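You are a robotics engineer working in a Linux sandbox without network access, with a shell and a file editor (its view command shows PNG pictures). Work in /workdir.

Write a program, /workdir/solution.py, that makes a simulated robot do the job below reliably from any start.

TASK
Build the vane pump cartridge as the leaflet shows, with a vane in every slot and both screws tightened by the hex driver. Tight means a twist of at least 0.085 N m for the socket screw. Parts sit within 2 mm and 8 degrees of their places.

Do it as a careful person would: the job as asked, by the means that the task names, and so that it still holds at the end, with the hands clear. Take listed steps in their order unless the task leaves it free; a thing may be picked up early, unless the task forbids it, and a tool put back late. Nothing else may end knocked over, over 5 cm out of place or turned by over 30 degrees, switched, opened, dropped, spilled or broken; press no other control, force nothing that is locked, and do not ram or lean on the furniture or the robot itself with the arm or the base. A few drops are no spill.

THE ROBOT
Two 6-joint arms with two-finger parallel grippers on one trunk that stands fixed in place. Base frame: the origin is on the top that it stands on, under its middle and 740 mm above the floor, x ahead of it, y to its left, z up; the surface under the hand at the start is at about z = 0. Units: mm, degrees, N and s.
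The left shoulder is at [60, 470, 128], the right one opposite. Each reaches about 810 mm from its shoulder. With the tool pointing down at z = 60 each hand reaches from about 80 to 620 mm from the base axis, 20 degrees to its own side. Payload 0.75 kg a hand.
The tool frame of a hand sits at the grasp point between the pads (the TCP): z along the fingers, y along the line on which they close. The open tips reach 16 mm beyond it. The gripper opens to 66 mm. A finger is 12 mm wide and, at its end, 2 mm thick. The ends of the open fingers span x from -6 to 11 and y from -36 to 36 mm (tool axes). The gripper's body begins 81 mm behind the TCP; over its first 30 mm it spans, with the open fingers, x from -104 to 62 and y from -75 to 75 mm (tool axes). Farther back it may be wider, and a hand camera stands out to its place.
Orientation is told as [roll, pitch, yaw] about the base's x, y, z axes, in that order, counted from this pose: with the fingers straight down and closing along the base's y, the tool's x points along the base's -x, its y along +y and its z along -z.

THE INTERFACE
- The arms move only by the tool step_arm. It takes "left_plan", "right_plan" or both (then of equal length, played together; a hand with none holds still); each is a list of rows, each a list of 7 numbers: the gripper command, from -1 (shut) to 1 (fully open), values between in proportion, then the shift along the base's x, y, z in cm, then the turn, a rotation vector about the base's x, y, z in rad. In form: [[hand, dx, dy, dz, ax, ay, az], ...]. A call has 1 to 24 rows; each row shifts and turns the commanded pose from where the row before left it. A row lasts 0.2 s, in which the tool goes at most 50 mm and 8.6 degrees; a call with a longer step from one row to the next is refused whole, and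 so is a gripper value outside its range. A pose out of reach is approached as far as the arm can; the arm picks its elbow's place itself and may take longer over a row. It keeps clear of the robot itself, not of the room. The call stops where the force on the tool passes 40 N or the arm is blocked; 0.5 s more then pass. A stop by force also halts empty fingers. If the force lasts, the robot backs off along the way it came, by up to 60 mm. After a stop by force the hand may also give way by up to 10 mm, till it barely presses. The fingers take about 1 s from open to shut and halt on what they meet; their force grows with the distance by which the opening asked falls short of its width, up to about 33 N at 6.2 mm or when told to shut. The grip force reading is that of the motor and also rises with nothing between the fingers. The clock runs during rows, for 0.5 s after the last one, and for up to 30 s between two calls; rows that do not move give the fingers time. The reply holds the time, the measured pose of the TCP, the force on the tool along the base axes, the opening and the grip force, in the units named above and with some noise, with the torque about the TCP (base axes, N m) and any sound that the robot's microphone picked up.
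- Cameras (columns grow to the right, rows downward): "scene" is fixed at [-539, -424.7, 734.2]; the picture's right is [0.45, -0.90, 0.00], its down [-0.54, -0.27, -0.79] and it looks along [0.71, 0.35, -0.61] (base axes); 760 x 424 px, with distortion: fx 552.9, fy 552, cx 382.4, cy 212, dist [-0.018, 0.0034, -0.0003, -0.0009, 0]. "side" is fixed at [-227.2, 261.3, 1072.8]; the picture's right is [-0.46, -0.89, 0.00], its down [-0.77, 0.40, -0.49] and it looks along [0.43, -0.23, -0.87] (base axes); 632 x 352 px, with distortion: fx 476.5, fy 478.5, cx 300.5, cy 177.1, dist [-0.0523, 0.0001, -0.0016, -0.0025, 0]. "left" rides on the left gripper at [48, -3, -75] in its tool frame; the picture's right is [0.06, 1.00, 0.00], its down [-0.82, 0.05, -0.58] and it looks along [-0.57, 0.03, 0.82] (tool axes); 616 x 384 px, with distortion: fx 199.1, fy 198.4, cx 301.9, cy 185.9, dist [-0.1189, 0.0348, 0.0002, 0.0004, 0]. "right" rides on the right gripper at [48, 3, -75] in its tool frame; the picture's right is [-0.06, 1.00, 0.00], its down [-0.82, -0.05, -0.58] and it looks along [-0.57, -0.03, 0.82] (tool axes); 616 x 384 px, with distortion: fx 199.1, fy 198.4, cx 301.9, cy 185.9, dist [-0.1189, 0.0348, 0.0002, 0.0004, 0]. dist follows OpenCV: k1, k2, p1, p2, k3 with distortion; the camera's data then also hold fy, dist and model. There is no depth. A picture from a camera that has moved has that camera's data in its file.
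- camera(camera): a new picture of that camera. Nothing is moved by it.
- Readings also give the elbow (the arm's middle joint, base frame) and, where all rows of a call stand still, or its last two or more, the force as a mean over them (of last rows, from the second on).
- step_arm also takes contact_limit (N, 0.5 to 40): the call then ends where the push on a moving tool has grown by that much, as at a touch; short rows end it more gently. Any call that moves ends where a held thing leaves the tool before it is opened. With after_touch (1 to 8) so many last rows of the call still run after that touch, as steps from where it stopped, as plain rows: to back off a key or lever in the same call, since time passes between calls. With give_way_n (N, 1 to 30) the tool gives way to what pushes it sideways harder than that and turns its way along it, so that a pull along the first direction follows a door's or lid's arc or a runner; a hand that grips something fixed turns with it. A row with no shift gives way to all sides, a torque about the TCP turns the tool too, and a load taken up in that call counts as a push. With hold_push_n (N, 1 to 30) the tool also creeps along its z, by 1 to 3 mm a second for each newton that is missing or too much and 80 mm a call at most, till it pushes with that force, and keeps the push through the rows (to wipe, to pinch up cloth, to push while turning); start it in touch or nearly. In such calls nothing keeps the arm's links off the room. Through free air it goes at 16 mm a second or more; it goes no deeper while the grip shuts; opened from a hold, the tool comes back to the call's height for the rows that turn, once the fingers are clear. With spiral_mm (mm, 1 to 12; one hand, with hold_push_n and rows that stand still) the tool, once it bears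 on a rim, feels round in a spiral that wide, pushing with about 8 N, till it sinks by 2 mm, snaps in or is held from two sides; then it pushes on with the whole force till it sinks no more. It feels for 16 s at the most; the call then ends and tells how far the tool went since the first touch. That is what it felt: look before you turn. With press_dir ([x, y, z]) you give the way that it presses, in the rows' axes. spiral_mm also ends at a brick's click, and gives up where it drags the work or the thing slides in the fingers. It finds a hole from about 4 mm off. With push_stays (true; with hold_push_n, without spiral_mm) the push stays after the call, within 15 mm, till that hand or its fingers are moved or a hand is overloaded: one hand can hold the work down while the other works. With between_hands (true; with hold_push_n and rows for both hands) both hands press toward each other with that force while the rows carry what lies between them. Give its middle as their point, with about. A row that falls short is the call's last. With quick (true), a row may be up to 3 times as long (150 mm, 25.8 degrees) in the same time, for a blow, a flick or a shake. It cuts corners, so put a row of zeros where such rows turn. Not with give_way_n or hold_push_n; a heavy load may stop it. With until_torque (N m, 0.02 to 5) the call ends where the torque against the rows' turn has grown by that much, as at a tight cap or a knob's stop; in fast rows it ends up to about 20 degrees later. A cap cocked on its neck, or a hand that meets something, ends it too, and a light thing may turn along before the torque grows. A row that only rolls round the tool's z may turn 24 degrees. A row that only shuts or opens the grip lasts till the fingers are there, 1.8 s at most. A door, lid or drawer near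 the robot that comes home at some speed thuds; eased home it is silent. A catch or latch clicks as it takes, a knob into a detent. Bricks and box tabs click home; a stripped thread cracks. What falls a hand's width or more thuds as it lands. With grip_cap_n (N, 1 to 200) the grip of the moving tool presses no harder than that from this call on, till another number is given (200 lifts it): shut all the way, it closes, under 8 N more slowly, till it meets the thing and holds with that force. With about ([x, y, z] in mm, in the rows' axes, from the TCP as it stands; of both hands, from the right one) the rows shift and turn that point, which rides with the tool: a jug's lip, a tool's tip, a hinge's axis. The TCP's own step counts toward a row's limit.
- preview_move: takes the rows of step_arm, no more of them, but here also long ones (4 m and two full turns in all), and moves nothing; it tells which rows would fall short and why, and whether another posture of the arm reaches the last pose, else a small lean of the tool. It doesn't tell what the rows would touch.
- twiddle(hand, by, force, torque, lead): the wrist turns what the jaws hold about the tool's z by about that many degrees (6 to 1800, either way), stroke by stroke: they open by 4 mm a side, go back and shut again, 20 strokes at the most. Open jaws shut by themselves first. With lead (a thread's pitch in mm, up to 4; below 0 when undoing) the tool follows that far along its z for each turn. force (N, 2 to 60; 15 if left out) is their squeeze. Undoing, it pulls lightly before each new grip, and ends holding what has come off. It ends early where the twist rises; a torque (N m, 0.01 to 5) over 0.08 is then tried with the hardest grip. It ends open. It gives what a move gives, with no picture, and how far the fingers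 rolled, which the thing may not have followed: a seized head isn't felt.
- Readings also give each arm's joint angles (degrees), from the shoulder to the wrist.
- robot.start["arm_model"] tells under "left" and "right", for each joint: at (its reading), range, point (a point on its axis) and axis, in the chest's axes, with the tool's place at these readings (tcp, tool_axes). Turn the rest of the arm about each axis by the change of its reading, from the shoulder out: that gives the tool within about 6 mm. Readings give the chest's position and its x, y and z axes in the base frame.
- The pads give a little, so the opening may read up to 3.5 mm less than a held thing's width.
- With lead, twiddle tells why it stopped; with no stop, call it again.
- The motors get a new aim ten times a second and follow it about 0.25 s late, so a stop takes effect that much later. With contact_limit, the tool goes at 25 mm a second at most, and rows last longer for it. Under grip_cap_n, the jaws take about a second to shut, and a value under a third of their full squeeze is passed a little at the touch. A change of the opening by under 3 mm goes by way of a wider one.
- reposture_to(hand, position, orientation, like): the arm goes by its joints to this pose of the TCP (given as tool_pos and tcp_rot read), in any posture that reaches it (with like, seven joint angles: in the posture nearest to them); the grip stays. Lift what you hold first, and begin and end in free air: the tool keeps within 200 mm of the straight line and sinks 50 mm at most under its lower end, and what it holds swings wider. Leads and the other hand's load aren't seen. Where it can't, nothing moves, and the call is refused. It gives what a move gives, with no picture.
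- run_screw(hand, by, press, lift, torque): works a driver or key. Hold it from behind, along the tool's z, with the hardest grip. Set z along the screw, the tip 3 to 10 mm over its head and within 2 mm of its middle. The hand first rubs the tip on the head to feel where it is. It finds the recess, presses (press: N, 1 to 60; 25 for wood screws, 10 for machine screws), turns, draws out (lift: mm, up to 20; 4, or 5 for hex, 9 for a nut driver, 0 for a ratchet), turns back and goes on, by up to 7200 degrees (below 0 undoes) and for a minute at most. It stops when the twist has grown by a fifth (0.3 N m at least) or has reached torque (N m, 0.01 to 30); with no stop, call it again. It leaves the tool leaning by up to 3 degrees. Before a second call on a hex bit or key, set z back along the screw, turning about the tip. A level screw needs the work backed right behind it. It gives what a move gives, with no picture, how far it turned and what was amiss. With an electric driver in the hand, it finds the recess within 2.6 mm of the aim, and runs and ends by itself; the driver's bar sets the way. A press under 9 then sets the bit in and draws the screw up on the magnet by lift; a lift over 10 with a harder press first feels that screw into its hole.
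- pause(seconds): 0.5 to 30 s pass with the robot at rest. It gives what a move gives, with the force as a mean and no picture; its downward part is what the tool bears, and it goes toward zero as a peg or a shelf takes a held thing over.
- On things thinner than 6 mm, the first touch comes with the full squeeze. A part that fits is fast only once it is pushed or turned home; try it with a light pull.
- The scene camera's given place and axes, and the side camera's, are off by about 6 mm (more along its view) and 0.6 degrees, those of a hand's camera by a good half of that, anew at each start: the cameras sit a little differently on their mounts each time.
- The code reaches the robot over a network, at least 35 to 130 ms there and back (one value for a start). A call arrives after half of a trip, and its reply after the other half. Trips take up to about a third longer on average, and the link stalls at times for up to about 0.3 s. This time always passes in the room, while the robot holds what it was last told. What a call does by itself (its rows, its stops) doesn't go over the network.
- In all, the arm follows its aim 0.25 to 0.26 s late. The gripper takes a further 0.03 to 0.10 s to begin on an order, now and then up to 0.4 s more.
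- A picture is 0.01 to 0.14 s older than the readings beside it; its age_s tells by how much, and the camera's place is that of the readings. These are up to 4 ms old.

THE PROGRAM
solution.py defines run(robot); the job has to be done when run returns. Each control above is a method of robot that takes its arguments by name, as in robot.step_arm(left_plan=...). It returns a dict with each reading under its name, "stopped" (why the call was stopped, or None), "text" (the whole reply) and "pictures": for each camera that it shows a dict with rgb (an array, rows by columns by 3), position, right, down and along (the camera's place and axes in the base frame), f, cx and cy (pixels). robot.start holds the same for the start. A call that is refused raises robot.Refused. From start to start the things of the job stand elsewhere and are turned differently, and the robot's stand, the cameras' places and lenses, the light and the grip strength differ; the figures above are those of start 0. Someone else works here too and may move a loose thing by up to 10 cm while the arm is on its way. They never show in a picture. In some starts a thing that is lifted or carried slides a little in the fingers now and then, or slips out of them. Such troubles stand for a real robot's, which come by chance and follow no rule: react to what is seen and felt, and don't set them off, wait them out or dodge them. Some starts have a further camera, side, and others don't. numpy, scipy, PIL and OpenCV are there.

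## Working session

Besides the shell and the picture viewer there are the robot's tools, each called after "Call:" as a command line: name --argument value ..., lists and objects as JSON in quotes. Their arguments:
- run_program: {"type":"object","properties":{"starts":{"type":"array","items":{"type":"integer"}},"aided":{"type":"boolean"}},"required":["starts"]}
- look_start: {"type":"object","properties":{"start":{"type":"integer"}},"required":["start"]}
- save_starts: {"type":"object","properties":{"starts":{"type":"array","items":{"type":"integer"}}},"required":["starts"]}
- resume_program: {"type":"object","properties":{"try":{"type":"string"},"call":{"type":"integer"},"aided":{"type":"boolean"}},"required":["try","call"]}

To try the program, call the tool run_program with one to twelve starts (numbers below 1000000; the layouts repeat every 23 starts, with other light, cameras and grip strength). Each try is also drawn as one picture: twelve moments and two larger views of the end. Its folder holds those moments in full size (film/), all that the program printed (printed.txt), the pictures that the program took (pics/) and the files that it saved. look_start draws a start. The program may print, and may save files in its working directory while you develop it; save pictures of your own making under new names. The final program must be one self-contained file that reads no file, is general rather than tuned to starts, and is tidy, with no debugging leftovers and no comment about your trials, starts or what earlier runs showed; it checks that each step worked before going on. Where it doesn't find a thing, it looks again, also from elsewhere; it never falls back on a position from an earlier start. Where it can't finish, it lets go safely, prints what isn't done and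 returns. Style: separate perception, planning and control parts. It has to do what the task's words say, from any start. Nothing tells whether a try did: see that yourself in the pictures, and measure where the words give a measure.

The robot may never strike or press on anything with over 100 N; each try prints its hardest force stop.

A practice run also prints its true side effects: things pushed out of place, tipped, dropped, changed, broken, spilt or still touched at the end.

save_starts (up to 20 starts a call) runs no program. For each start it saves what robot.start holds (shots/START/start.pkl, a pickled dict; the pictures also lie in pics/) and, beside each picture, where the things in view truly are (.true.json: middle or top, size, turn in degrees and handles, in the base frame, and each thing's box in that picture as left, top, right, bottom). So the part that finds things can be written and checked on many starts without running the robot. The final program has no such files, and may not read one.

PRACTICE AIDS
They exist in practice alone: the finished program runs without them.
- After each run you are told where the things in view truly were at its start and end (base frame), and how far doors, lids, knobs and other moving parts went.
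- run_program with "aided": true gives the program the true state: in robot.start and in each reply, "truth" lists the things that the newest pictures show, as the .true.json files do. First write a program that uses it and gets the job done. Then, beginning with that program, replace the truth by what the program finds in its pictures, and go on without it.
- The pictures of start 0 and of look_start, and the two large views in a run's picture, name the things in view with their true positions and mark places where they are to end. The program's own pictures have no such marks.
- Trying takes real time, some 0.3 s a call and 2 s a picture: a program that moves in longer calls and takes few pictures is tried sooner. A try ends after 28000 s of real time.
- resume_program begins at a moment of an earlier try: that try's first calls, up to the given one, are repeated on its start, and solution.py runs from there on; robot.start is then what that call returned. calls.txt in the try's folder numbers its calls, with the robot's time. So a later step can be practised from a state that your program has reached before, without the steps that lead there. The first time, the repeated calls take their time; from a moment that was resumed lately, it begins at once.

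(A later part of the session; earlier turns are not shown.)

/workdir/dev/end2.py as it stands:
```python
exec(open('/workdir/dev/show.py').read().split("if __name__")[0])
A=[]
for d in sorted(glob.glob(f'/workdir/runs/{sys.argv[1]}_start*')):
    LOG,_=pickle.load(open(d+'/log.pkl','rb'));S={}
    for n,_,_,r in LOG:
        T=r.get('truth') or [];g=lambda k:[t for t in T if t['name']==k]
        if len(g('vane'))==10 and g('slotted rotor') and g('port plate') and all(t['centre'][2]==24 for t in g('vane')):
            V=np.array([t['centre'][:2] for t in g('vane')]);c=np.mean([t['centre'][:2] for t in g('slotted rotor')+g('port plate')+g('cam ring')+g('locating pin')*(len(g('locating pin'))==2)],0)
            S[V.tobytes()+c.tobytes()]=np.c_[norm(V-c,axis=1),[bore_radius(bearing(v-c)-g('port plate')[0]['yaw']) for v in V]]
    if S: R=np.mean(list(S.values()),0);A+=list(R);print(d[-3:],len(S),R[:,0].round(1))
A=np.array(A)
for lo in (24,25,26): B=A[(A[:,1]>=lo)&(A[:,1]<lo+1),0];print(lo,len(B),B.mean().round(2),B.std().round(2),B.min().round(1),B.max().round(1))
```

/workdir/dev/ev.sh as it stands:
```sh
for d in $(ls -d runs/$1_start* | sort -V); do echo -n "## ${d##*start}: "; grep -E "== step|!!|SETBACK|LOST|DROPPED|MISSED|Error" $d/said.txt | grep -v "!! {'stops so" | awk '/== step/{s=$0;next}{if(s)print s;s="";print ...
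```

```bash
cd /workdir && sed -n 1,330p src/g_job.py
```

```text
# ============================================================================
# THE JOB
# ============================================================================

LEAFLET = [("pin", 2), ("rotor", 1), ("cam ring", 1), ("vane", 10), ("top plate", 1), ("screw", 2)]
COVERS = ("cam ring", "top plate")  # these hide the cartridge from the hand that fits them
ATTEMPTS = 8
HOVER = 4.5
DITHER = [polar(0.5 * np.sqrt(max(0, k - 1)), 137.5 * k) for k in range(7)]  # shifts for one try after another
MOST_GRIPS, MOST_STROKES, MOST_MISSES = 6, 30, 7  # for a screw, for a grip, and in a row
DRIVER_PUSH = 5.0  # N
LOOSE_FLOOR = PORT_HEIGHT + SCREW_LENGTH - 1.5  # the height of the bit's tip, pressed into a loose screw
TIGHT_FLOOR = LOOSE_FLOOR - 5.0
THREAD_TURN = 360 * (LOOSE_FLOOR - TIGHT_FLOOR)  # the thread's pitch is 1 mm
TIGHT_LAG = 1.1  # the wrist trails by this much more than in free air under about 0.18 N m


class Job:
    def __init__(self, robot):
        self.link = Link(robot)
        self.arms = {side: Arm(self.link, side) for side in SHOULDERS}
        self.bench = Bench()
        self.place_of_work = None
        self.missing = []  # things to look for before going on
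        self.balked = Counter()  # failed tries at the step in hand, by grip
        self.rolled = [0.0, 0.0]  # how far the driver has turned on each screw
        self.floors = [LOOSE_FLOOR, LOOSE_FLOOR]  # how low the bit last sat in each screw
        self.free_lag = 0.0  # by how much the driver's wrist trails in free air

    # ---- seeing ------------------------------------------------------------

    @staticmethod
    def picture(arm, measure_rod=False):
        """A new picture with the hand masked; it also tells how the hand holds its load."""
        picture = Picture(arm.shoot(), arm.tool @ arm.mount, arm.stance(arm.tool))
        held = arm.held
        picture.hide_fingers(arm.tool, arm.opening + (3 if held and held.name == "hex driver" else 0))
        if held:
            if held.name in DISC_SIZES:
                held.pose, held.measured = held_disc(picture, held.name, held.pose)
            elif measure_rod:
                held.pose, held.measured = RODS[held.name](picture, held.pose)
            picture.held = dict(vars(held))  # dev
            hide_held(picture, held.name, held.pose)
        return picture

    def look(self, arm, name, measure_rod=False):
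        """Gives a new picture and the thing's pose in it, or None where it does not show."""
        picture = self.picture(arm, measure_rod)
        before = self.bench.pose(name)
        fit = self.bench.track(picture, name)
        if fit is None:
            return None
        if apart(before, self.bench.pose(name), 25, 12):
            raise Setback(f"the {name} has been moved")
        if name == "port plate" and self.bench.built["rotor"] and not self.bench.built["top plate"]:
            self.bench.track_rotor(picture, fit.pose, 0.4 if arm.held else 1.0)
        return picture, fit.pose

    def sights(self, arm, name, views, measure_rod=False):
        """Goes through views, given in a thing's frame and easy ones first; yields those that show it."""
        self.bench.places[name].loosen(0.7, 0.7)
        planner, pose, loaded = Planner(self.bench, name), self.bench.pose(name), bool(arm.stance(arm.tool).load)
        tightness = [planner.tightness(arm.side, pose @ view, arm.body, loaded) for view in views]
        seen = None
        for number in np.argsort(tightness, kind="stable")[:3]:
            if seen and tightness[number] > 0.02:
                break
            for _ in range(3):
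                goal = self.goal(arm, name, views[number])
                wary = self.bench.is_strange(arm.stance(goal), name)
                goal = in_reach(arm.side, raised(goal, 12 * wary))
                if norm((goal - arm.tool)[:3, 3]) > 160 or abs(goal - arm.tool)[2, 3] > 70:
                    self.travel(arm, raised(goal, 14))
                arm.settle(goal, 2.5, 3)
                seen = self.look(arm, name, measure_rod)
                if not seen or not (wary or apart(goal, self.goal(arm, name, views[number]), 6, 3)):
                    break
            if seen:
                yield seen

    def sight(self, arm, name, views, wanted=1, measure_rod=False):
        """Looks at a thing till it has shown in enough of the views, and a held rod too if that is asked."""
        count = 0
        for count, _ in enumerate(self.sights(arm, name, views, measure_rod), 1):
            if count >= wanted and (not measure_rod or arm.held.measured):
                break
        if not count:
            raise Lost(name)

    def view_from(self, arm, pose):
        self.travel(arm, pose)
        if not arm.held and arm.opening < FULL_OPENING - 2:
            arm.grip(FULL_OPENING)
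        return self.picture(arm)

    def calibrate(self):
        """Finds where each camera sits on its hand."""
        for arm in self.arms.values():
            arm.follow([in_reach(arm.side, raised(arm.aim, max(0, 225 - arm.aim[2, 3]))), survey_poses(arm.side)[0]])
        for arm in self.arms.values():
            for pose in survey_poses(arm.side):
                self.travel(arm, pose)
                shots = []
                for opening in (FULL_OPENING, 20):
                    arm.grip(opening)
                    shots.append((arm.shoot(), arm.opening))
                mount = fit_mount(arm.side, shots)
                if mount is not None:
                    arm.mount = mount
                    break
            else:
                raise Trouble(f"the {arm.side} camera does not show its fingers")

    def survey(self, names=THINGS):
        """Looks over the whole bench for things, and again from elsewhere for those not found."""
        for second_round in (False, True):
            pictures = [self.view_from(arm, pose) for arm in self.arms.values()
                        for pose in survey_poses(arm.side, second_round)]
            names = [name for name in names if not self.bench.find(pictures, name)]
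            if not names:
                return
        raise Trouble(f"the {names[0]} is nowhere to be seen")

    def search(self, name):
        """Looks for a thing from above its last place, then all over the bench."""
        pose = self.bench.pose(name)
        arm = self.holder() or self.arms[nearest_side(pose)]
        planner, views = Planner(self.bench), search_poses(arm.side, pose, self.bench.has_fallen(name))
        for view in sorted(views, key=lambda view: planner.tightness(arm.side, view, hand_points(FULL_OPENING)))[:2]:
            if self.bench.find([self.view_from(arm, view)], name):
                return
        if self.bench.has_fallen(name):
            self.bench.places[name] = Place(flattened(pose))
        self.survey([name])

    # ---- moving ------------------------------------------------------------

    def holder(self):
        return next((arm for arm in self.arms.values() if arm.held), None)

    def park(self, arm):
        if abs(arm.tool[1, 3]) < 320 or arm.tool[2, 3] < 190:
            self.move(arm, rest_pose(arm.side))

    def move(self, arm, goal):
        sag = 7 if arm.stance(goal).load else 0
        arm.follow([raised(pose, sag) for pose in Planner(self.bench).way(arm.side, arm.tool, goal, arm.body)])

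    def travel(self, arm, goal):
        """Moves an arm, once the other one is out of its way."""
        for other in self.arms.values():
            if other is not arm:
                self.park(other)
        self.move(arm, goal)

    def goal(self, arm, name, local):
        """What the arm must read to stand at a pose that is given in a thing's frame."""
        tool = self.bench.places[name].pose @ local
        for _ in range(2):
            tool = self.bench.expect(arm.stance(tool), name)[0] @ local
        return tool

    def costs(self, arm, name, options, opening, taken=None):
        """How awkward each tool pose, given in a thing's frame, is for the arm."""
        planner, body, pose = Planner(self.bench, name, taken), hand_points(opening), self.bench.pose(name)
        return np.array([planner.cost(arm.side, pose @ local, body)
                         + 0.01 * abs(swing(arm.side, arm.tool, pose @ local))
                         + view_cost(local) * (name in ("port plate", "screw block")) for local in options])

    # ---- taking and putting --------------------------------------------------

    def choose_grip(self, kind, source, socket, later_seats):
        """The handiest arm and grip for taking a part, and for fitting it in one of its seats."""
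        handling = HANDLING[kind]
        grips, options = handling.grips + handling.spare_grips, []
        for arm in self.arms.values():
            costs = self.costs(arm, source, [socket @ grip for grip in grips], handling.opening)
            costs += 25 * (arm.side != nearest_side(self.bench.pose(source)))
            costs[len(handling.grips):] += 12
            for number, (cost, grip) in enumerate(zip(costs, grips)):
                if later_seats and cost < NO_WAY:
                    ends = [raised(seat, handling.mouth - handling.plunge) @ grip for seat in later_seats]
                    cost += self.costs(arm, "port plate", ends, handling.opening, kind).min()
                options.append((cost + 15 * self.balked[kind, arm.side, number], arm.side, number))
        cost, side, number = min(options)
        say(' TAKE', kind, side, number, round(cost))  # dev
        if cost >= NO_WAY:
            raise Trouble(f"the {kind} is out of reach")
        self.balked[kind, side, number] += 1
        return self.arms[side], grips[number]

    def grasp(self, kind, source, socket, later_seats=()):
        """Shuts the fingers of a hand on a part that stands at a pose in a thing; gives that arm."""
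        handling = HANDLING[kind]
        arm, grip = self.choose_grip(kind, source, socket, later_seats)
        clear = handling.height - carried(grip, (TIP_X, 0, TIP_Z))[2]
        view = raised(socket @ grip, clear + 10)
        arm.asked_opening = max(handling.opening, 50)
        self.travel(arm, self.goal(arm, source, raised(view, 14)))
        self.sight(arm, source, [view, shifted(raised(view, 20), 25, 0)])
        arm.asked_opening = handling.opening
        lined_up = arm.settle(self.goal(arm, source, raised(view, -6)), 1.0)
        goal = self.goal(arm, source, socket @ grip)
        if lined_up or not apart(arm.tool, self.goal(arm, source, raised(view, -6)), 3, 3):
            arm.settle(goal, 0.6, 12)
        if norm(step_between(arm.tool, goal)[:3]) < 3.5:
            arm.grip(0)
        say('  gripped', arm.opening, arm.reading('grip_force'), step_between(goal, arm.tool))  # dev
        self.bench.places[source].loosen(1.5, 1.5)
        if arm.asked_opening or not handling.widths[0] < arm.opening < handling.widths[1]:
            arm.grip(handling.opening)
            arm.rise(clear + 20)
            raise Setback(f"the fingers missed the {kind}")
        slip = step_between(inv(grip), inv(arm.tool) @ goal @ inv(grip)) * (1, 0, 1, 0, 1, 0)
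        arm.held = Held(kind, nudged(inv(grip), slip + SQUEEZE_SHIFT), arm.opening,
                        self.bench.homes[kind] if kind == source else socket)
        self.balked.clear()
        return arm

    def take(self, kind, later_seats=()):
        """Picks up a part, unless a hand holds it already; gives the arm that holds it."""
        if self.holder():
            return self.holder()
        if kind in DISC_SIZES:
            arm = self.grasp(kind, kind, np.eye(4), later_seats)
            del self.bench.places[kind]
            arm.rise(20, 6)
            return arm
        arm = self.grasp(kind, STOCKED_IN[kind], self.bench.stock[kind][0])
        try:
            arm.rise(HANDLING[kind].drawn + 20, 6)
        except Dropped as dropped:
            raise Setback(f"the {kind} did not come out of its block") from dropped
        self.bench.stock[kind].pop(0)
        return arm

    @staticmethod
    def let_go(arm, kind):
        handling = HANDLING[kind]
        arm.grip(min(handling.opening, arm.opening + 10))
        arm.rise(handling.height - carried(handling.grips[0], (0, 0, TIP_Z))[2] + 32)
        arm.grip(FULL_OPENING)

    def insert(self, arm, target, find_seats):
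        """Leads the held part into the handiest of its seats and lets go; gives that seat."""
        kind, handling = arm.held.name, HANDLING[arm.held.name]
        if target != "port plate":
            handling = replace(handling, mouth=handling.drawn, plunge=handling.drawn - 1, caught=0.7 * handling.drawn)
        mouth = handling.mouth
        ends = [raised(offered(kind, seat), mouth - handling.plunge) @ inv(arm.held.pose) for seat in find_seats()]
        costs = self.costs(arm, target, ends, handling.opening)
        say(' INSERT', kind, round(costs.min()))  # dev
        if costs.min() >= NO_WAY:
            raise Trouble(f"the place for the {kind} is out of reach")

        def seat():
            return find_seats()[costs.argmin()]

        def above(height, back=0.0, aside=0.0):
            return shifted(raised(offered(kind, seat()), mouth + height) @ inv(arm.held.pose), back, aside)

        lookout = max(20, SOCKET_FLOOR + PIN_LENGTH + 6 - seat()[2, 3] - mouth)  # clear of the pins and the hub
        self.travel(arm, self.goal(arm, target, above(lookout + 6)))
        sabotage(self, arm, kind)  # dev
        for misses, shift in enumerate(DITHER):
            if kind in COVERS:
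                self.sight(arm, target, [above(24, *way) for way in side_views(arm.held.pose)], wanted=2)
                arm.settle(self.goal(arm, target, above(18)), 2.5, 3)
            else:
                if kind == "hex driver":
                    self.sight(arm, target, [above(lookout, back) for back in (20, 50)], measure_rod=True)
                elif kind == "screw" and misses:
                    self.sight(arm, target, shank_views(seat(), above(lookout)), measure_rod=True)
                elif not misses:
                    self.sight(arm, target, [above(lookout), above(lookout, 40)])
                self.sight(arm, target, [above(10), above(lookout, 40)])
            goal = upright(*shift) @ self.goal(arm, target, above(HOVER))
            goal = upright(*(BIAS[kind].pop(0) if BIAS.get(kind) else (0, 0))) @ goal  # dev
            self.bench.places[target].loosen(1.5, 2)
            if self.lead_in(arm, goal, handling):
                self.let_go(arm, kind)
                return seat()
            if kind in DISC_SIZES and arm.held.is_awry:
                break
        if kind in DISC_SIZES:
            self.put_back()
        raise Setback(f"the {kind} does not go in")

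    def lead_in(self, arm, goal, handling):
        """Hovers at the goal and sinks; tells whether the held part went in, and backs off if not."""
        part = goal @ arm.held.pose
        lined_up = arm.settle(goal, 0.45, 14) or not apart(part, arm.tool @ arm.held.pose, 1.5, 2)
        to_mouth, hover = arm.tool[2, 3] - goal[2, 3] + HOVER, arm.aim
        sunk = arm.lower(to_mouth + handling.plunge, handling.overdrive, part[:3, 2]) if lined_up else 0
        if sunk > to_mouth + handling.caught and self.hangs_level(arm):
            return True
        say('  MISSED', arm.held.name, lined_up)  # dev
        note(self.picture(arm), [], 'missed')  # dev
        arm.rise(hover[2, 3] + 20 - arm.aim[2, 3])
        return False

    def hangs_level(self, arm):
        """Tells that a disc has not tipped in the fingers, as it does when it lands on a pin."""
        if arm.held.name not in COVERS:
            return True
        before, showed = arm.held.pose, arm.held.measured
        self.picture(arm)
        change = step_between(before, arm.held.pose)
        return (arm.held.measured or not showed) and norm(change[3:5]) < 4 and change[2] > -3

    def set_down(self, arm, spot):
        """Stands the held disc on the bench."""
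        kind, grip = arm.held.name, inv(arm.held.pose)
        self.travel(arm, raised(spot, 30) @ grip)
        self.bench.places[kind] = Place(spot, np.square([6.0, 4.0]))
        arm.settle(self.goal(arm, kind, raised(grip, 20)), 2.5, 3)
        arm.lower(45, HANDLING[kind].overdrive)
        self.let_go(arm, kind)
        self.sight(arm, kind, [raised(grip, 45)])

    def put_back(self):
        """Returns what a hand holds to where it was taken from."""
        arm = self.holder()
        if arm and arm.held.name in DISC_SIZES:
            self.set_down(arm, arm.held.origin)
        elif arm:
            kind, socket = arm.held.name, arm.held.origin
            turns = (0, 180) if kind == "vane" else ALL_ROUND
            self.insert(arm, STOCKED_IN[kind], lambda: [socket @ upright(yaw=turn) for turn in turns])
```

```bash
cd /workdir && sed -n 331,610p src/g_job.py; cat src/z_dev.py
```

```text
            self.bench.stock[kind].insert(0, socket)

    def place_plate(self):
        """Stands the port plate where both arms can work on it."""
        self.put_back()
        spot = work_spot(self.bench)
        say(' spot', self.bench.pose('port plate')[:2, 3], spot[:2, 3])  # dev
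        if apart(spot, self.bench.pose("port plate"), 1, 1):
            arm = self.take("port plate")
            planner, grip = Planner(self.bench), inv(arm.held.pose)
            self.set_down(arm, min((spot, turned(spot, 180)),
                                   key=lambda pose: planner.cost(arm.side, pose @ grip, arm.body)
                                   + 0.1 * abs(swing(arm.side, arm.tool, pose @ grip))))
        self.place_of_work = self.bench.pose("port plate")

    def slide(self, name, kind, sockets, spot):
        """Slides a thing to a spot by one of the parts that stand in it."""
        pose, planner = self.bench.pose(name), Planner(self.bench, name)
        say(' SLIDE', name, step_between(pose, spot))  # dev
        socket = min(sockets, key=lambda socket: 0.05 * abs(socket[0, 3]) + sum(
            taking_cost(planner, nearest_side(pose), kind, end @ socket) for end in (pose, spot)))
        arm = self.grasp(kind, name, socket)
        local, arm.held = socket @ inv(arm.held.pose), None
        start = self.goal(arm, name, local)
        self.bench.places[name] = Place(spot, np.square([8.0, 10.0]))
        end = nudged(arm.aim, step_between(start, self.goal(arm, name, local)))
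        arm.play(glide(arm.side, raised(arm.aim, -2), raised(end, -2), 4))
        self.let_go(arm, kind)
        self.sight(arm, name, [raised(local, 40)])

    def ready_cartridge(self):
        """Draws the cartridge back to the place of work if it has been moved from there."""
        built, pose = self.bench.built, self.bench.pose("port plate")
        turn = wrapped(yaw_of(self.place_of_work) - yaw_of(pose), 180) if built["top plate"] else 0
        spot = upright(*self.place_of_work[:3, 3], yaw_of(pose) + turn)
        if apart(spot, pose, 30, 25):
            self.put_back()
            if built["top plate"]:
                self.slide("port plate", "top plate", built["top plate"], spot)
            elif built["rotor"]:
                leading = min(built["pin"], key=lambda seat: norm((pose @ seat - spot)[:2, 3]))
                self.slide("port plate", "pin", [raised(leading, 6)], spot)
            else:
                self.slide("port plate", "port plate", [np.eye(4)], spot)

    def ready_tray(self):
        """Brings the vane block where a hand has room over it, and home again with its last vane."""
        home, pose, stock = self.bench.homes["vane block"], self.bench.pose("vane block"), self.bench.stock["vane"]
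        planner, side = Planner(self.bench, "vane block"), nearest_side(pose)
        stock.sort(key=lambda socket: -taking_cost(planner, side, "vane", home @ socket))
        urge = 15 * max(0, sum(self.balked.values()) - 1)
        if len(stock) == 1 and apart(home, pose, 30, 20):
            self.slide("vane block", "vane", stock, home)
        elif taking_cost(planner, side, "vane", pose @ stock[0]) + urge > 14:
            spot = tray_spot(self.bench, urge)
            if apart(spot, pose, 1, 1):
                self.slide("vane block", "vane", stock, spot)

    # ---- building ------------------------------------------------------------

    def fit_part(self, kind, number):
        bench = self.bench
        if len(bench.built[kind]) <= number:
            options = seats(bench, kind, number)
            if bench.has_fallen(kind) and offset(bench.pose(kind), bench.pose("port plate") @ options[0]) < 5:
                del bench.places[kind]
                bench.built[kind].append(options[0])
            else:
                self.ready_cartridge()
                if kind == "vane" and not self.holder():
                    self.ready_tray()
                arm = self.take(kind, options)
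                bench.built[kind].append(self.insert(arm, "port plate", partial(seats, bench, kind, number)))
        self.inspect(kind)

    def inspect(self, kind):
        """Checks by eye that the parts of a kind sit in their seats; one that does not is pressed home."""
        bench, plate = self.bench, None
        arm = min(self.arms.values(), key=lambda arm: norm((arm.tool - bench.pose("port plate"))[:3, 3]))
        doubtful = range(len(bench.built[kind]))
        for pressed in (False, True):
            for picture, plate in self.sights(arm, "port plate", inspection_views(bench, arm.tool)):
                doubtful = [number for number in doubtful
                            if not shows_at(picture, kind, plate @ seats(bench, kind, number)[0])]
                if kind in DOUBT and not pressed: doubtful = [len(bench.built[kind]) - 1]  # dev
                if not doubtful:
                    return
                say('  DOUBT', kind, doubtful)  # dev
            if not pressed:
                self.press_home(arm, kind, seats(bench, kind, doubtful[-1])[0])
        raise Lost("port plate") if plate is None else Trouble(f"a {kind} is not in its seat")

    def press_home(self, arm, kind, seat):
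        """Presses a part down with the shut fingertips."""
        arm.grip(0)
        for point in press_points(kind):
            options = [seat @ point @ grip for grip in grip_poses(0, range(0, 360, 90))]
            local = options[self.costs(arm, "port plate", options, 0).argmin()]
            self.travel(arm, self.goal(arm, "port plate", raised(local, 44)))
            arm.settle(self.goal(arm, "port plate", raised(local, 30)), 1.0)
            arm.lower(32, 5)
            arm.rise(46)
        arm.grip(FULL_OPENING)

    # ---- tightening ----------------------------------------------------------

    def stroke_start(self, arm, number):
        """The tool's yaw on the cartridge that leaves the wrist a long way to roll, and a good view."""
        planner, body, yaws = Planner(self.bench, "port plate"), hand_points(arm.opening), range(0, 360, 15)

        def has_room(yaw, height, aside):
            tool = self.goal(arm, "port plate", bit_pose(arm.held.pose, number, yaw, height, aside))
            return joint_room(arm.side, tool) > 10 and planner.room(tool, body) > 18

        free = {yaw: has_room(yaw, TIGHT_FLOOR, 0) for yaw in yaws}

        def length(yaw):
            return 15 * (sum(1 for _ in itertools.takewhile(free.get, (yaw - np.arange(0, 316, 15)) % 360)) - 1)

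        yaw = max((yaw for yaw in yaws if abs(wrapped(yaw - bearing(SCREW_HOLES[number]))) < 100),
                  key=lambda yaw: length(yaw) + 180 * has_room(yaw, TIGHT_FLOOR + 22, ROD_ASIDE))
        return yaw, length(yaw)

    def stroke(self, arm, number, length, lowest):
        """Presses the bit into the screw and turns it; tells whether the screw stood against that.

        It ends early if the tool sinks under lowest, as it does when the bit slips off the head.
        """
        arm.push(DRIVER_PUSH)
        zs = [arm.tool[:3, 3]] * 2; lags = [(0, 0)]  # dev
        done, lag = 0, 0.0
        while done < length and lag < TIGHT_LAG and arm.tool[2, 3] > lowest:
            near_seat = self.rolled[number] > THREAD_TURN - 120
            angle = min(length - done, 6 if lag > TIGHT_LAG / 2 else 14 if near_seat else 74)
            lag = arm.roll(angle, hold_push_n=DRIVER_PUSH) - self.free_lag
            lags.append((lag, arm.reading('ft_torque')[2])); zs.append(arm.tool[:3, 3])  # dev
            done += angle
            self.rolled[number] += angle
        say('  STROKE', self.rolled[number], arm.held.pose[:3, 3].round(1), 'dz', (np.array(zs)[1:, 2] - zs[0][2]).round(1)[[0, len(zs) // 2 - 1, -1]], 'lag', np.array(lags)[-4:].T.round(2).tolist(), screws())  # dev
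        arm.roll(-2 - 5 * np.clip(lag, 0, 3))
        return lag >= TIGHT_LAG

    def drive(self, arm, number):
        """Turns a screw down, stroke by stroke; tells whether it lies low and has twice stood against the wrist."""
        yaw, length = self.stroke_start(arm, number)

        def bit_at(height, aside=0.0):
            return bit_pose(arm.held.pose, number, yaw, height, aside)

        floor, trim, stands, misses = self.floors[number], np.zeros(2), 0, 0
        self.travel(arm, self.goal(arm, "port plate", bit_at(floor + 30)))
        arm.renew_command()
        self.free_lag = np.mean([arm.roll(14) for _ in range(4)])
        arm.roll(-56)
        say(' TIGHTEN', number, yaw, length, 'free %.2f' % self.free_lag)  # dev
        for _ in range(MOST_STROKES):
            arm.visit += 1
            beside = bit_at(floor + 22, ROD_ASIDE)
            self.sight(arm, "port plate", [shifted(beside, back, 0) for back in (0, -22, 22)], measure_rod=True)
            if arm.held.is_awry or misses == MOST_MISSES:
                break
            if misses or self.rolled[number] + length > THREAD_TURN:
                self.sight(arm, "port plate", [bit_at(floor + 12)])
            shift = DITHER[misses]
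            goal = upright(*trim + shift) @ self.goal(arm, "port plate", bit_at(floor + 8))
            arm.settle(goal, 0.5, 14)
            start_roll = joint_angles(arm.side, arm.sent)[5]
            stood = self.stroke(arm, number, length, goal[2, 3] - 8 - 4.5)
            reached = floor + 8 + arm.tool[2, 3] - goal[2, 3]
            say('   reached %.1f' % reached, step_between(goal, arm.tool)[:2], 'misses', misses, 'floor %.1f' % floor)  # dev
            arm.draw_back(max(20, floor + 20 - reached))
            arm.roll(start_roll - joint_angles(arm.side, arm.sent)[5])
            self.bench.places["port plate"].loosen(*((2, 3) if stood else (0.5, 0.5)))
            if stood or floor - 2.2 < reached < floor + 1.8:
                stands = stands + 1 if stood and reached < LOOSE_FLOOR - 2 else 0
                trim, misses = trim + shift / 2, 0
            else:
                misses += 1
            floor = np.clip(floor + np.clip(reached - floor, -1.5, 0.7), TIGHT_FLOOR, LOOSE_FLOOR)
            if not misses:
                self.floors[number] = floor
            if stands == 2:
                break
        return stands == 2

    def tighten(self, number):
        """Drives a screw home, taking the driver anew whenever it sits badly in the fingers."""
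        for _ in range(MOST_GRIPS):
            self.ready_cartridge()
            if self.drive(self.take("hex driver"), number):
                return
            say('  SETBACK regrip')  # dev
            self.put_back()
        raise Trouble("a screw does not get tight")

    def return_driver(self):
        self.put_back()
        pose = self.bench.pose("screw block")
        arm = self.arms[nearest_side(pose)]
        for view in search_poses(arm.side, pose, False)[:3]:
            picture = self.view_from(arm, view)
            fit = self.bench.track(picture, "screw block")
            if fit and shows_at(picture, "hex driver", fit.pose @ DRIVER_SOCKET):
                return
        raise Trouble("the driver does not show in its holder")

    # ---- the whole -----------------------------------------------------------

    def steps(self):
        return ([("find the cameras' places", self.calibrate), ("find the parts", self.survey),
                 ("stand the port plate in reach", self.place_plate)]
                + [(f"fit {kind} {number + 1} of {count}", partial(self.fit_part, kind, number))
                   for kind, count in LEAFLET for number in range(count)]
                + [(f"tighten screw {number + 1}", partial(self.tighten, number)) for number in range(2)]
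                + [("put the driver back", self.return_driver), ("bring the hands clear", self.withdraw)])

    def persist(self, step):
        """Does a step, starting it afresh after each setback."""
        reason = None
        for _ in range(ATTEMPTS):
            try:
                while self.missing:
                    self.search(self.missing[0])
                    self.missing.pop(0)
                return step()
            except Dropped as dropped:
                say('  DROPPED', dropped)  # dev
                kind, pose = dropped.args
                reason = f"the {kind} slipped out of the fingers"
                if kind not in DISC_SIZES:
                    raise Trouble(reason) from dropped
                self.bench.places[kind] = Place(flattened(pose), fallen=True)
                self.missing.append(kind)
            except Lost as lost:
                say('  LOST', lost)  # dev
                reason = f"the {lost} does not show where it was found"
                self.missing.append(str(lost))
            except Setback as setback:
                say('  SETBACK', setback)  # dev
                reason = str(setback)
        raise Trouble(reason)

    def withdraw(self):
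        for arm in self.arms.values():
            self.park(arm)

    def lay_down(self):
        """Lowers what a hand still holds till it is borne, and lets go of it there."""
        arm = self.holder()
        if arm:
            arm.lower(arm.tool[2, 3], HANDLING[arm.held.name].overdrive)
            self.let_go(arm, arm.held.name)

    def give_up(self):
        for step in (self.put_back, self.lay_down, self.withdraw):
            with suppress(Trouble, Setback):
                step()


def run(robot):
    job = Job(robot)
    steps = job.steps()
    for number, (_, step) in enumerate(steps):
        try:
            job.persist(step)
        except (Trouble, np.linalg.LinAlgError) as trouble:
            print(f"Stopped: {trouble}. Not done: {'; '.join(words for words, _ in steps[number:])}.")
            job.give_up()
            return
    print("The cartridge is built, both screws are tight and the driver is back in its holder.")


import pickle, base64, traceback, zlib, time, io
np.set_printoptions(suppress=True, precision=2, linewidth=250)
BIAS = {}; DOUBT = []; DROP = {}; LOG = []; NOTES = []; SAID = []
def say(*a):
    SAID.append('%4d ' % REC.n + ' '.join(map(str, a)))
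class Rec:
    def __init__(s, r): s.r = r; s.start = r.start; s.Refused = r.Refused; s.n = 0; s.truth = []
    def __getattr__(s, name):
        def f(**k):
            r = getattr(s.r, name)(**k); s.n += 1
            q = {a: v for a, v in r.items() if a != 'text'}; s.truth = r.get('truth', [])
            q['pictures'] = {c: {a: v for a, v in d.items() if a != 'rgb'} for c, d in r.get('pictures', {}).items()}
            LOG.append((s.n, name, k, q))
            bad = {a: v for a, v in r.items() if v and not a.startswith(('left_', 'right_', 'chest', 'left joints', 'right joints', 'stopped ', 'stops so')) and a not in ('t', 'text', 'truth', 'pictures', 'taken')}
            if bad: say('   !!', bad)
            return r
        return f
def sabotage(job, arm, kind):
    if DROP.get(kind):
        arm.follow([upright(*DROP[kind].pop(0)) @ arm.aim]); p = arm.tool @ arm.held.pose; arm.grip(min(66, arm.opening + 12)); raise Dropped(kind, p)
def screws(): return [(int(t['centre'][2]), int(t['yaw'])) for t in REC.truth if t['name'] in ('port plate', 'socket screw')]
def note(picture, items, tag=''):
    NOTES.append(dict(n=picture.n, tag=tag, stance=vars(picture.stance), camera=picture.camera, free=zlib.compress(np.packbits(picture.free).tobytes()), opening=picture.opening,
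        held=getattr(picture, 'held', None), items=[(vars(s), p) for s, p in items]))
_pi = Picture.hide_fingers
def _hf(s, tool, opening): s.n = REC.n; s.opening = opening; _pi(s, tool, opening)
Picture.hide_fingers = _hf
class PK(pickle.Pickler):
    def persistent_id(s, o):
        if isinstance(o, Rec): return 'robot'
        if isinstance(o, type) and globals().get(o.__name__) is o: return o.__name__
class UNP(pickle.Unpickler):
    def persistent_load(s, i): return REC if i == 'robot' else globals()[i]
def dumps(o):
    b = io.BytesIO(); PK(b).dump(o); return b.getvalue()
def slim(job):
    for k in ('pictures', 'truth', 'text'): job.link.readings.pop(k, None)
def run(robot):
    global REC
    REC = Rec(robot); first = 0; t0 = time.time(); c0 = time.process_time()
    if STATE: job, first, REC.n = UNP(io.BytesIO(zlib.decompress(base64.b64decode(STATE)))).load()
    else: job = Job(REC)
    if STATE: job.__dict__ = {**vars(Job(REC)), **vars(job)}; job.bench.__dict__ = {**vars(Bench()), **vars(job.bench)}
    if STATE:
        for o in job.bench.belief.sightings + list(job.bench.places.values()) + [q.place for q in job.bench.belief.sightings]: o.doubt = o.doubt[[0, -1]]
        if job.place_of_work is None and first > 2: job.place_of_work = job.bench.pose('port plate')
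    try:
        i = words = 0; BEFORE(job)
        for i, (words, f) in enumerate(job.steps()):
            if i < first: continue
            if i >= LAST: break
            say('== step', i, words, 't', job.link.readings['t'])
            job.persist(f)
            slim(job); open('state%02d.bin' % (i + 1), 'wb').write(zlib.compress(dumps((job, i + 1, REC.n))))
        say('== end t', job.link.readings['t']); print('done', REC.n, job.link.readings['t'])
        EXTRA(job)
    except Exception as e: say(traceback.format_exc()); print('FAILED', i, words, REC.n, repr(e))
    print('real %d cpu %d' % (time.time() - t0, time.process_time() - c0))
    open('said.txt', 'w').write('\n'.join(SAID) + '\n')
    pickle.dump((LOG, NOTES), open('log.pkl', 'wb'))
def EXTRA(job): pass
def BEFORE(job): pass
```

View /workdir/runs/056_start125/film.png

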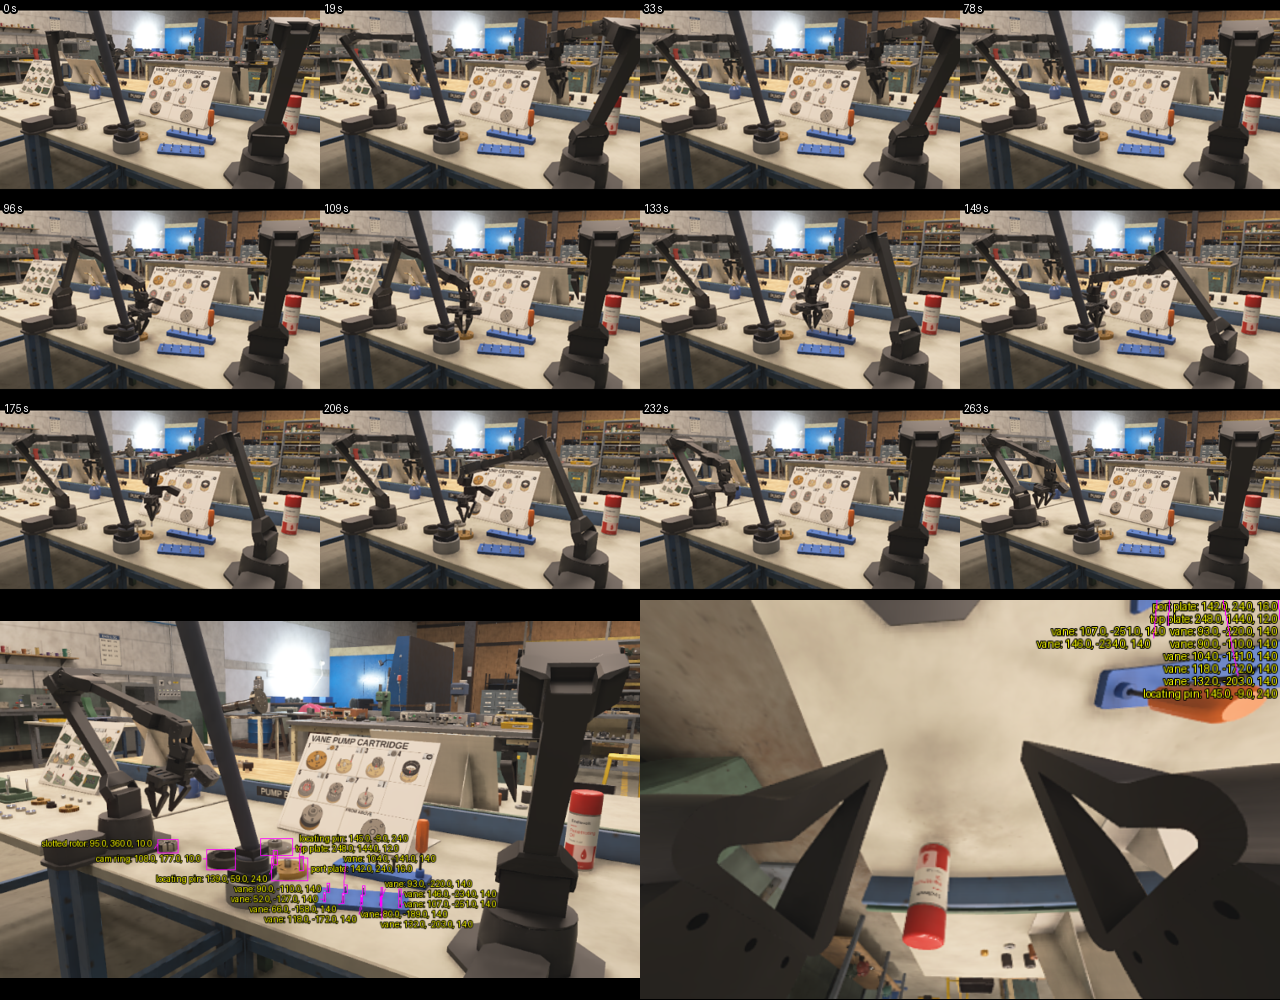

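```bash
cd /workdir && grep -n -E "LOST|SETBACK|DROPPED|find|TAKE rotor" runs/045_start125/said.txt runs/055_start125/said.txt runs/051_start125/said.txt | cut -c1-170 | head -50; cat dev/v3.py | head -30; cat src/d_x_bench.py
```

```text
runs/045_start125/said.txt:1:   0 == step 0 find the cameras' places t 0.0
runs/045_start125/said.txt:2:  12 == step 1 find the parts t 15.2
runs/045_start125/said.txt:3:  31   find screw block 0.67 (148, 176, array([ 225.76, -151.54,   -2.66]), array([ 0.03, -0.01]), -87)
runs/045_start125/said.txt:7:  31   find vane block 0.77 (221, 225, array([  90.82, -178.45,   -1.09]), array([ 0.02, -0.01]), 113)
runs/045_start125/said.txt:11:  31   find port plate 0.78 (255, 280, array([111.82,  39.91,  -0.47]), array([ 0.02, -0.01]), 4)
runs/045_start125/said.txt:17:  31   find cam ring 0.79 (295, 318, array([122.21, 198.42,   2.41]), array([-0.01, -0.08]), 60)
runs/045_start125/said.txt:21:  31   find rotor 0.69 (165, 183, array([ 65.05, 341.49,  -2.96]), array([-0.01, -0.04]), 20)
runs/045_start125/said.txt:23:  31   find top plate 0.68 (193, 236, array([251.  , 164.4 , -13.68]), array([ 0.02, -0.08]), -15)
runs/045_start125/said.txt:79: 128  TAKE rotor left 17 29
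runs/045_start125/said.txt:332: 482   LOST top plate
runs/045_start125/said.txt:333: 485   find top plate 0.64 (193, 256, array([211.32, 232.98,   0.48]), array([ 0.01, -0.04]), -7)
runs/055_start125/said.txt:1:   0 == step 0 find the cameras' places t 0.0
runs/055_start125/said.txt:2:  12 == step 1 find the parts t 15.1
runs/055_start125/said.txt:3:  31   find screw block 0.69 (162, 186, array([ 224.76, -152.22,   -4.34]), array([ 0.02, -0.01]), -87)
runs/055_start125/said.txt:8:  31   find vane block 0.8 (218, 224, array([  90.63, -178.19,   -0.66]), array([ 0.02, -0.01]), 113)
runs/055_start125/said.txt:12:  31   find port plate 0.78 (252, 278, array([112.06,  38.72,   1.01]), array([ 0.02, -0.01]), 5)
runs/055_start125/said.txt:18:  31   find cam ring 0.82 (298, 318, array([122.52, 198.54,   2.1 ]), array([-0.02, -0.07]), 60)
runs/055_start125/said.txt:22:  31   find rotor 0.68 (177, 205, array([ 49.54, 335.92,  -8.32]), array([ 0.01, -0.05]), 20)
runs/055_start125/said.txt:24:  31   find top plate 0.72 (201, 235, array([250.94, 167.01, -10.51]), array([ 0.03, -0.08]), -16)
runs/055_start125/said.txt:80: 121  TAKE rotor left 17 30
runs/051_start125/said.txt:1:   0 == step 0 find the cameras' places t 0.0
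runs/051_start125/said.txt:2:  12 == step 1 find the parts t 15.1
runs/051_start125/said.txt:3:  31   find screw block 0.75 (236, 266, array([ 249.  , -128.82,  -14.49]), array([-0.02, -0.06]), -86)
runs/051_start125/said.txt:9:  31   find vane block 0.81 (224, 226, array([  90.49, -178.18,   -0.72]), array([ 0.02, -0.01]), 113)
runs/051_start125/said.txt:13:  31   find port plate 0.75 (242, 277, array([112.18,  39.57,  -0.55]), array([ 0.02, -0.02]), 6)
runs/051_start125/said.txt:19:  31   find cam ring 0.79 (295, 318, array([122.26, 198.38,   2.06]), array([-0.01, -0.08]), 60)
runs/051_start125/said.txt:23:  31   find rotor 0.7 (177, 205, array([ 50.64, 336.48,  -6.06]), array([ 0.01, -0.06]), 20)
runs/051_start125/said.txt:25:  31   find top plate 0.69 (194, 237, array([251.15, 164.11, -14.21]), array([ 0.02, -0.07]), -16)
runs/051_start125/said.txt:81: 113  TAKE rotor left 17 30
import sys,glob
src=''.join(open(f).read() for f in sorted(glob.glob('/workdir/src/[a-z]_*.py')))
exec(src)
class R: n=0
REC=R()
for d in sorted(glob.glob('/workdir/runs/04[345]_start*')):
    job,_,_=UNP(io.BytesIO(zlib.decompress(open(d+'/state16.bin','rb').read()))).load()
    arm=job.arms[nearest_side(job.bench.pose('vane block'))];g=HANDLING['vane'].grips[0]
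    out=[]
    for seat in seats(job.bench,'vane',9):
        c=job.costs(arm,'port plate',[upright(yaw=a)@raised(seat,11)@g for a in range(0,112,6)],14);out.append((int(c[0]),int(c.max())))
    print(d[-3:],arm.side[0],out,end=' | ')
# ============================================================================
# PERCEPTION: THE STATE OF THE BENCH
# ============================================================================

THINGS = ("screw block", "vane block", "port plate", "cam ring", "rotor", "top plate")
STOCKED_IN = {"pin": "screw block", "screw": "screw block", "hex driver": "screw block", "vane": "vane block"}
FAIR_MERIT = 0.45
PUSHED = np.diag([8.0, 8.0, 0, 0, 0, 8.0]) ** 2  # the covariance of a thing that has had a push
UNSEATED = (2.5, 0.8, 0.8)  # a thing that is this much higher or more tilted than it can be does not lie flat
HANDLE_PATCH = [(0, 0, z) for z in range(76, 122, 15)]
TELLTALES = {"pin": Shape(2 * SHAPES["pin"].edges, posts=SHAPES["pin"].posts),
             "screw": Shape(2 * SHAPES["screw"].edges), "rotor": ROTOR_BORE + ROTOR_SLOTS,
             "cam ring": RING_FACE, "top plate": TOP_FACE}


def shows_at(picture, kind, pose):
    """Tells whether a part is seen at this pose. A slot with no vane in it is dark."""
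    if kind == "vane":
        def tone(y):
            return np.median(picture.colours(carried(pose, [(x, y, VANE_HEIGHT) for x in range(-3, 4)]))[:, 2])
        return max(map(tone, (-0.5, 0, 0.5))) > 0.55 * min(map(tone, (-4, 4)))
    if kind == "hex driver":
        return np.median(picture.tint[picture.index(picture.project(carried(pose, HANDLE_PATCH)))]) > ORANGE[0]
    covariance = np.diag([0.8, 0.8, 1.0, 0.5, 0.5, 0.5]) ** 2
    return refine(picture, TELLTALES[kind], pose, covariance, pose, (4, 3, 2, 1.5)).share > 0.4


class Bench:
    """Where things stand, what is left in the blocks and what is built on the port plate."""

    def __init__(self):
        self.belief = Belief()
        self.places = {}
        self.homes = {}  # where each thing was last found by a search
        self.stock = {"pin": list(PIN_SOCKETS), "screw": list(SCREW_SOCKETS),
                      "vane": list(VANE_SOCKETS), "hex driver": [DRIVER_SOCKET]}
        self.built = {name: [] for name in ("pin", "rotor", "cam ring", "vane", "top plate", "screw")}
        self.rotor = upright(z=PORT_HEIGHT)  # its pose on the port plate

    def looks(self, name):
        if name == "port plate":
            return self._cartridge_looks()
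        if name in DISC_SIZES:
            patch = {"cam ring": (34, RING_HEIGHT), "rotor": (18, RING_HEIGHT), "top plate": (28, FLANGE_HEIGHT)}
            return Looks(SHAPES[name], DISC_SIZES[name], 36 if name == "rotor" else 180,
                         [(patch_ring(*patch[name]), STEEL)])
        shape = sum((SHAPES[kind].at(socket) for kind, block in STOCKED_IN.items() if block == name
                     for socket in self.stock[kind]), SHAPES[name])
        length, width, height = TRAY_SIZE if name == "vane block" else BLOCK_SIZE
        patches = [(patch_rows(length, width / 2 - 7, height), BLUE)]
        if name == "screw block" and self.stock["hex driver"]:
            patches.append((carried(DRIVER_SOCKET, HANDLE_PATCH), ORANGE))
        return Looks(shape, length / 2, 180 if name == "vane block" else 360, patches)

    def _cartridge_looks(self):
        on_plate = upright(z=PORT_HEIGHT)
        if self.built["top plate"]:
            shape = (SHAPES["top plate"].at(upright(z=RING_TOP))
                     + Shape([arc(DISC_RADIUS, z, facing=1) for z in (0, PORT_HEIGHT)]))
            return Looks(shape, DISC_RADIUS, 180, [(patch_ring(28, STACK_TOP), STEEL)])
        shape, face, tint = SHAPES["port plate"], PORT_HEIGHT, BRASS
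        if self.built["cam ring"]:
            shape, face, tint = (RING_FACE + disc_wall(RING_HEIGHT, 41.9)).at(on_plate), RING_TOP, STEEL
        for seat in self.built["pin"]:
            shape += Shape(SHAPES["pin"].edges, posts=[(0, 0, PIN_RADIUS, face - seat[2, 3], PIN_LENGTH - 1)]).at(seat)
        if self.built["rotor"]:
            shape += ROTOR_BORE.at(on_plate)
        return Looks(shape, DISC_RADIUS, 180, [(patch_ring(29, face), tint)])

    def pose(self, name):
        """Where a thing most likely truly is."""
        pose = self.belief.expect(Sighting(None, self.places[name]))[0]
        return pose if self.has_fallen(name) else flattened(pose)

    def has_fallen(self, name):
        return name in self.places and self.places[name].fallen

    def expect(self, stance, name):
        return self.belief.expect(Sighting(stance, self.places[name]))

    def is_strange(self, stance, name):
        """Tells whether an arm is unsure of the bench's height in this stance."""
        return self.expect(stance, name)[1][2, 2] > 1.3 ** 2

    def learn(self, stance, name, fit):
        """Takes in a fit; a thing that turns up far from its place gets a new one."""
        blank, fallen = Place(flattened(fit.pose), np.zeros(2)), self.has_fallen(name)
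        pose = blank.pose @ inv(self.belief.expect(Sighting(stance, blank))[0]) @ fit.pose
        if fallen or name not in self.places or apart(self.places[name].pose, flattened(pose), 12, 5):
            self.places[name] = Place(pose if fallen else flattened(pose), fallen=fallen)
        expected, covariance = self.expect(stance, name)
        surprise = step_between(expected, fit.pose)
        if (surprise ** 2 > 12 * np.diag(covariance))[[0, 1, 5]].any():
            self.places[name].loosen(norm(surprise[:2]), abs(surprise[5]))
        self.belief.learn(Sighting(stance, self.places[name]), fit)

    def track(self, picture, name):
        """The fit of a thing near where it is expected, or None."""
        looks = self.looks(name)
        expected, covariance = self.expect(picture.stance, name)
        fit = locate(picture, looks.shape, expected, 2 * covariance, looks.size)
        if fit.share < FINE_SHARE:
            fit = better(fit, [locate(picture, looks.shape, expected, 4 * covariance + PUSHED, looks.size)])
        if looks.size == DISC_RADIUS and not picture.stance.load:
            fit = better(fit, [rightly_turned(picture, looks, fit, covariance)], margin=1.02)
        say('  look', name, fit.hits, fit.shown, step_between(expected, fit.pose), np.sqrt(np.diag(covariance)))  # dev
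        note(picture, [(looks.shape, fit.pose)], name)  # dev
        excess = abs(step_between(expected, fit.pose)) - 3 * np.sqrt(np.diag(covariance))
        excused = self.has_fallen(name) or (self.is_strange(picture.stance, name) and fit.share > FINE_SHARE)
        if fit.share < FAIR_SHARE or fit.hits < 30 or ((excess[2:5] > UNSEATED).any() and not excused):
            return None
        self.learn(picture.stance, name, fit)
        return fit

    def top_of(self, picture, name):
        """The middle of a disc's upper face, as it lies in this picture."""
        self.track(picture, name)
        face, _ = self.looks(name).patches[0]
        return carried(self.expect(picture.stance, name)[0], face.mean(0))

    def find(self, pictures, name):
        """Seeks a thing all over the pictures; tells whether it was found."""
        looks = self.looks(name)
        if self.has_fallen(name):
            discs = [self.top_of(pictures[0], other) for other in DISC_SIZES if other in self.places and other != name]
            merit, picture, fit = find_fallen(pictures[0], looks, self.pose(name)[:2, 3], discs)
        else:
            taken = [self.pose(other)[:2, 3] for other in self.places if other != name]
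            merit, picture, fit = find_standing(pictures, looks, taken)
        say('  find', name, round(merit, 2), fit and (fit.hits, fit.shown, fit.pose[:3, 3], fit.pose[:2, 2], round(yaw_of(fit.pose))))  # dev
        if fit and self.has_fallen(name): note(picture, [(looks.shape, fit.pose)], 'fallen')  # dev
        if merit < FAIR_MERIT:
            return False
        if name in self.places:
            turn = yaw_of(self.places[name].pose) - yaw_of(fit.pose)
            fit.pose = fit.pose @ upright(yaw=turn - wrapped(turn, looks.period))
        self.learn(picture.stance, name, fit)
        for other in pictures:
            if other is not picture and other.shows(fit.pose[:3, 3]) and norm((other.camera - fit.pose)[:2, 3]) < 260:
                self.track(other, name)
        if not self.has_fallen(name):
            self.homes[name] = self.pose(name)
        return True

    def track_rotor(self, picture, plate, trust):
        """Follows the rotor's turn and its play on the shaft."""
        centred = plate @ upright(z=PORT_HEIGHT, yaw=yaw_of(self.rotor))
        fit = best_turn(picture, TELLTALES["rotor"], centred, 18, play=0.8)
        if fit.share > GOOD_SHARE:
            change = step_between(self.rotor, inv(plate) @ fit.pose) * (1, 1, 0, 0, 0, 1)
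            self.rotor = nudged(self.rotor, trust * change)
        say('  spin', round(yaw_of(self.rotor), 1), fit.hits, fit.shown, self.rotor[:2, 3])  # dev
```

```bash
cd /workdir && python3 dev/end2.py 056; python3 dev/v6.py 056 19.2; python3 dev/v7.py 056; bash dev/ev.sh 056
```

```text
115 1 [18.5 17.8 18.6 18.3 18.3 18.6 17.6 18.4 17.8 18.1]
116 1 [19.  19.  18.6 18.  17.1 19.4 19.6 19.5 19.  18.3]
119 1 [18.7 17.8 18.  18.6 18.6 18.9 18.  18.7 19.3 19. ]
120 1 [18.9 18.4 19.4 18.4 18.4 19.1 18.4 18.8 18.4 18.1]
121 1 [19.  19.1 18.7 20.1 19.7 18.2 18.2 18.1 17.6 17.7]
24 20 18.55 0.42 17.8 19.3
25 12 18.5 0.63 17.6 19.6
26 18 18.6 0.72 17.1 20.1
br sign hover low rel z tilt0 tilt1 dlow drel spin0 spin1
20 [26.33 -1.   20.02 19.32 18.66 34.7   6.1   6.35 -0.66  0.09 -0.52  0.22  0.6   0.8 ] 
   [0.51 0.   0.74 0.69 0.77 0.95 0.44 0.96 0.63 0.51 0.94 0.41 1.93 2.16]
10 [26.33  1.   19.47 19.03 18.03 34.9   5.9   5.9  -0.56 -0.04 -0.23  0.18  0.4   0.3 ] 
   [0.44 0.   0.77 0.68 0.55 0.94 0.3  0.3  0.55 0.58 0.2  0.47 1.8  1.95]
('056s116', 203) [27.  -1.  19.9 19.2 19.2 34.   6.   6.  -0.5  0.4 -0.2 -0.   1.   2. ]
('056s116', 233) [25.7 -1.  19.4 18.6 19.4 34.   6.   6.  -0.7 -0.2 -1.1  0.5  2.   3. ]
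('056s116', 311) [26.1 -1.  20.6 19.3 19.3 35.   6.   6.  -1.2  1.5 -0.8  0.6  3.   5. ]
('056s120', 309) [26.  -1.  20.6 19.4 19.4 36.   6.   7.  -1.1 -0.   0.2 -0.1  1.   0. ]
('056s121', 218) [27.  -1.  19.  18.4 19.8 35.   5.   5.  -1.4 -0.6 -1.  -0.7  0.  -1. ]
('056s121', 353) [27.  -1.  21.5 20.8 20.1 36.   6.   6.  -0.1 -0.3  0.1 -0.4 -1.  -2. ]
z
   32.5 33.5 3 shift -0.65 0.46 drel sd [0.18 0.11] top r [18.22 18.47 18.91]
   33.5 34.5 8 shift -0.60 0.91 drel sd [0.45 0.28] top r [19.1  19.23 19.44]
   34.5 40 19 shift -0.86 0.86 drel sd [0.94 0.49] top r [19.42 19.77 20.05]
dF
   -20 -1 2 shift 0.00 0.00 drel sd [0.03 0.24] top r [18.44 18.91]
   -1 1 21 shift -0.67 0.85 drel sd [0.89 0.44] top r [19.44 19.77 20.05]
   1 3 7 shift -1.29 0.68 drel sd [0.25 0.39] top r [18.63 18.74 19.  ]
lat
   0 0.15 9 shift -0.62 0.59 drel sd [0.37 0.08] top r [19.1  19.23 19.42]
   0.15 0.4 8 shift -1.07 0.66 drel sd [0.23 0.25] top r [18.47 18.47 20.05]
   0.4 1 12 shift -0.58 1.01 drel sd [1.07 0.5 ] top r [19.29 19.44 19.77]
   1 9 1 shift -1.93 0.00 drel sd [0. 0.] top r [18.74]
rad
   -9 -0.5 9 shift -0.43 1.12 drel sd [1.   0.48] top r [19.29 19.44 19.77]
   -0.5 -0.15 7 shift -0.91 0.65 drel sd [0.1  0.49] top r [18.63 18.74 19.23]
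   -0.15 0.15 12 shift -1.00 0.64 drel sd [0.08 0.32] top r [18.59 18.91 20.05]
   0.15 0.5 2 shift -0.40 0.40 drel sd [0.07 0.38] top r [19.   19.42]
## 115: 
## 116:  [6 cam ring ] 154 OOR
## 119: 
## 120:  [9 vane ] 255 MISSED vane True
## 121: 
## 125:  [5 rotor ] 123 LOST rotor 127 OOR 128 OOR 129 OOR 130 OOR 131 OOR 132 OOR 133 OOR
```

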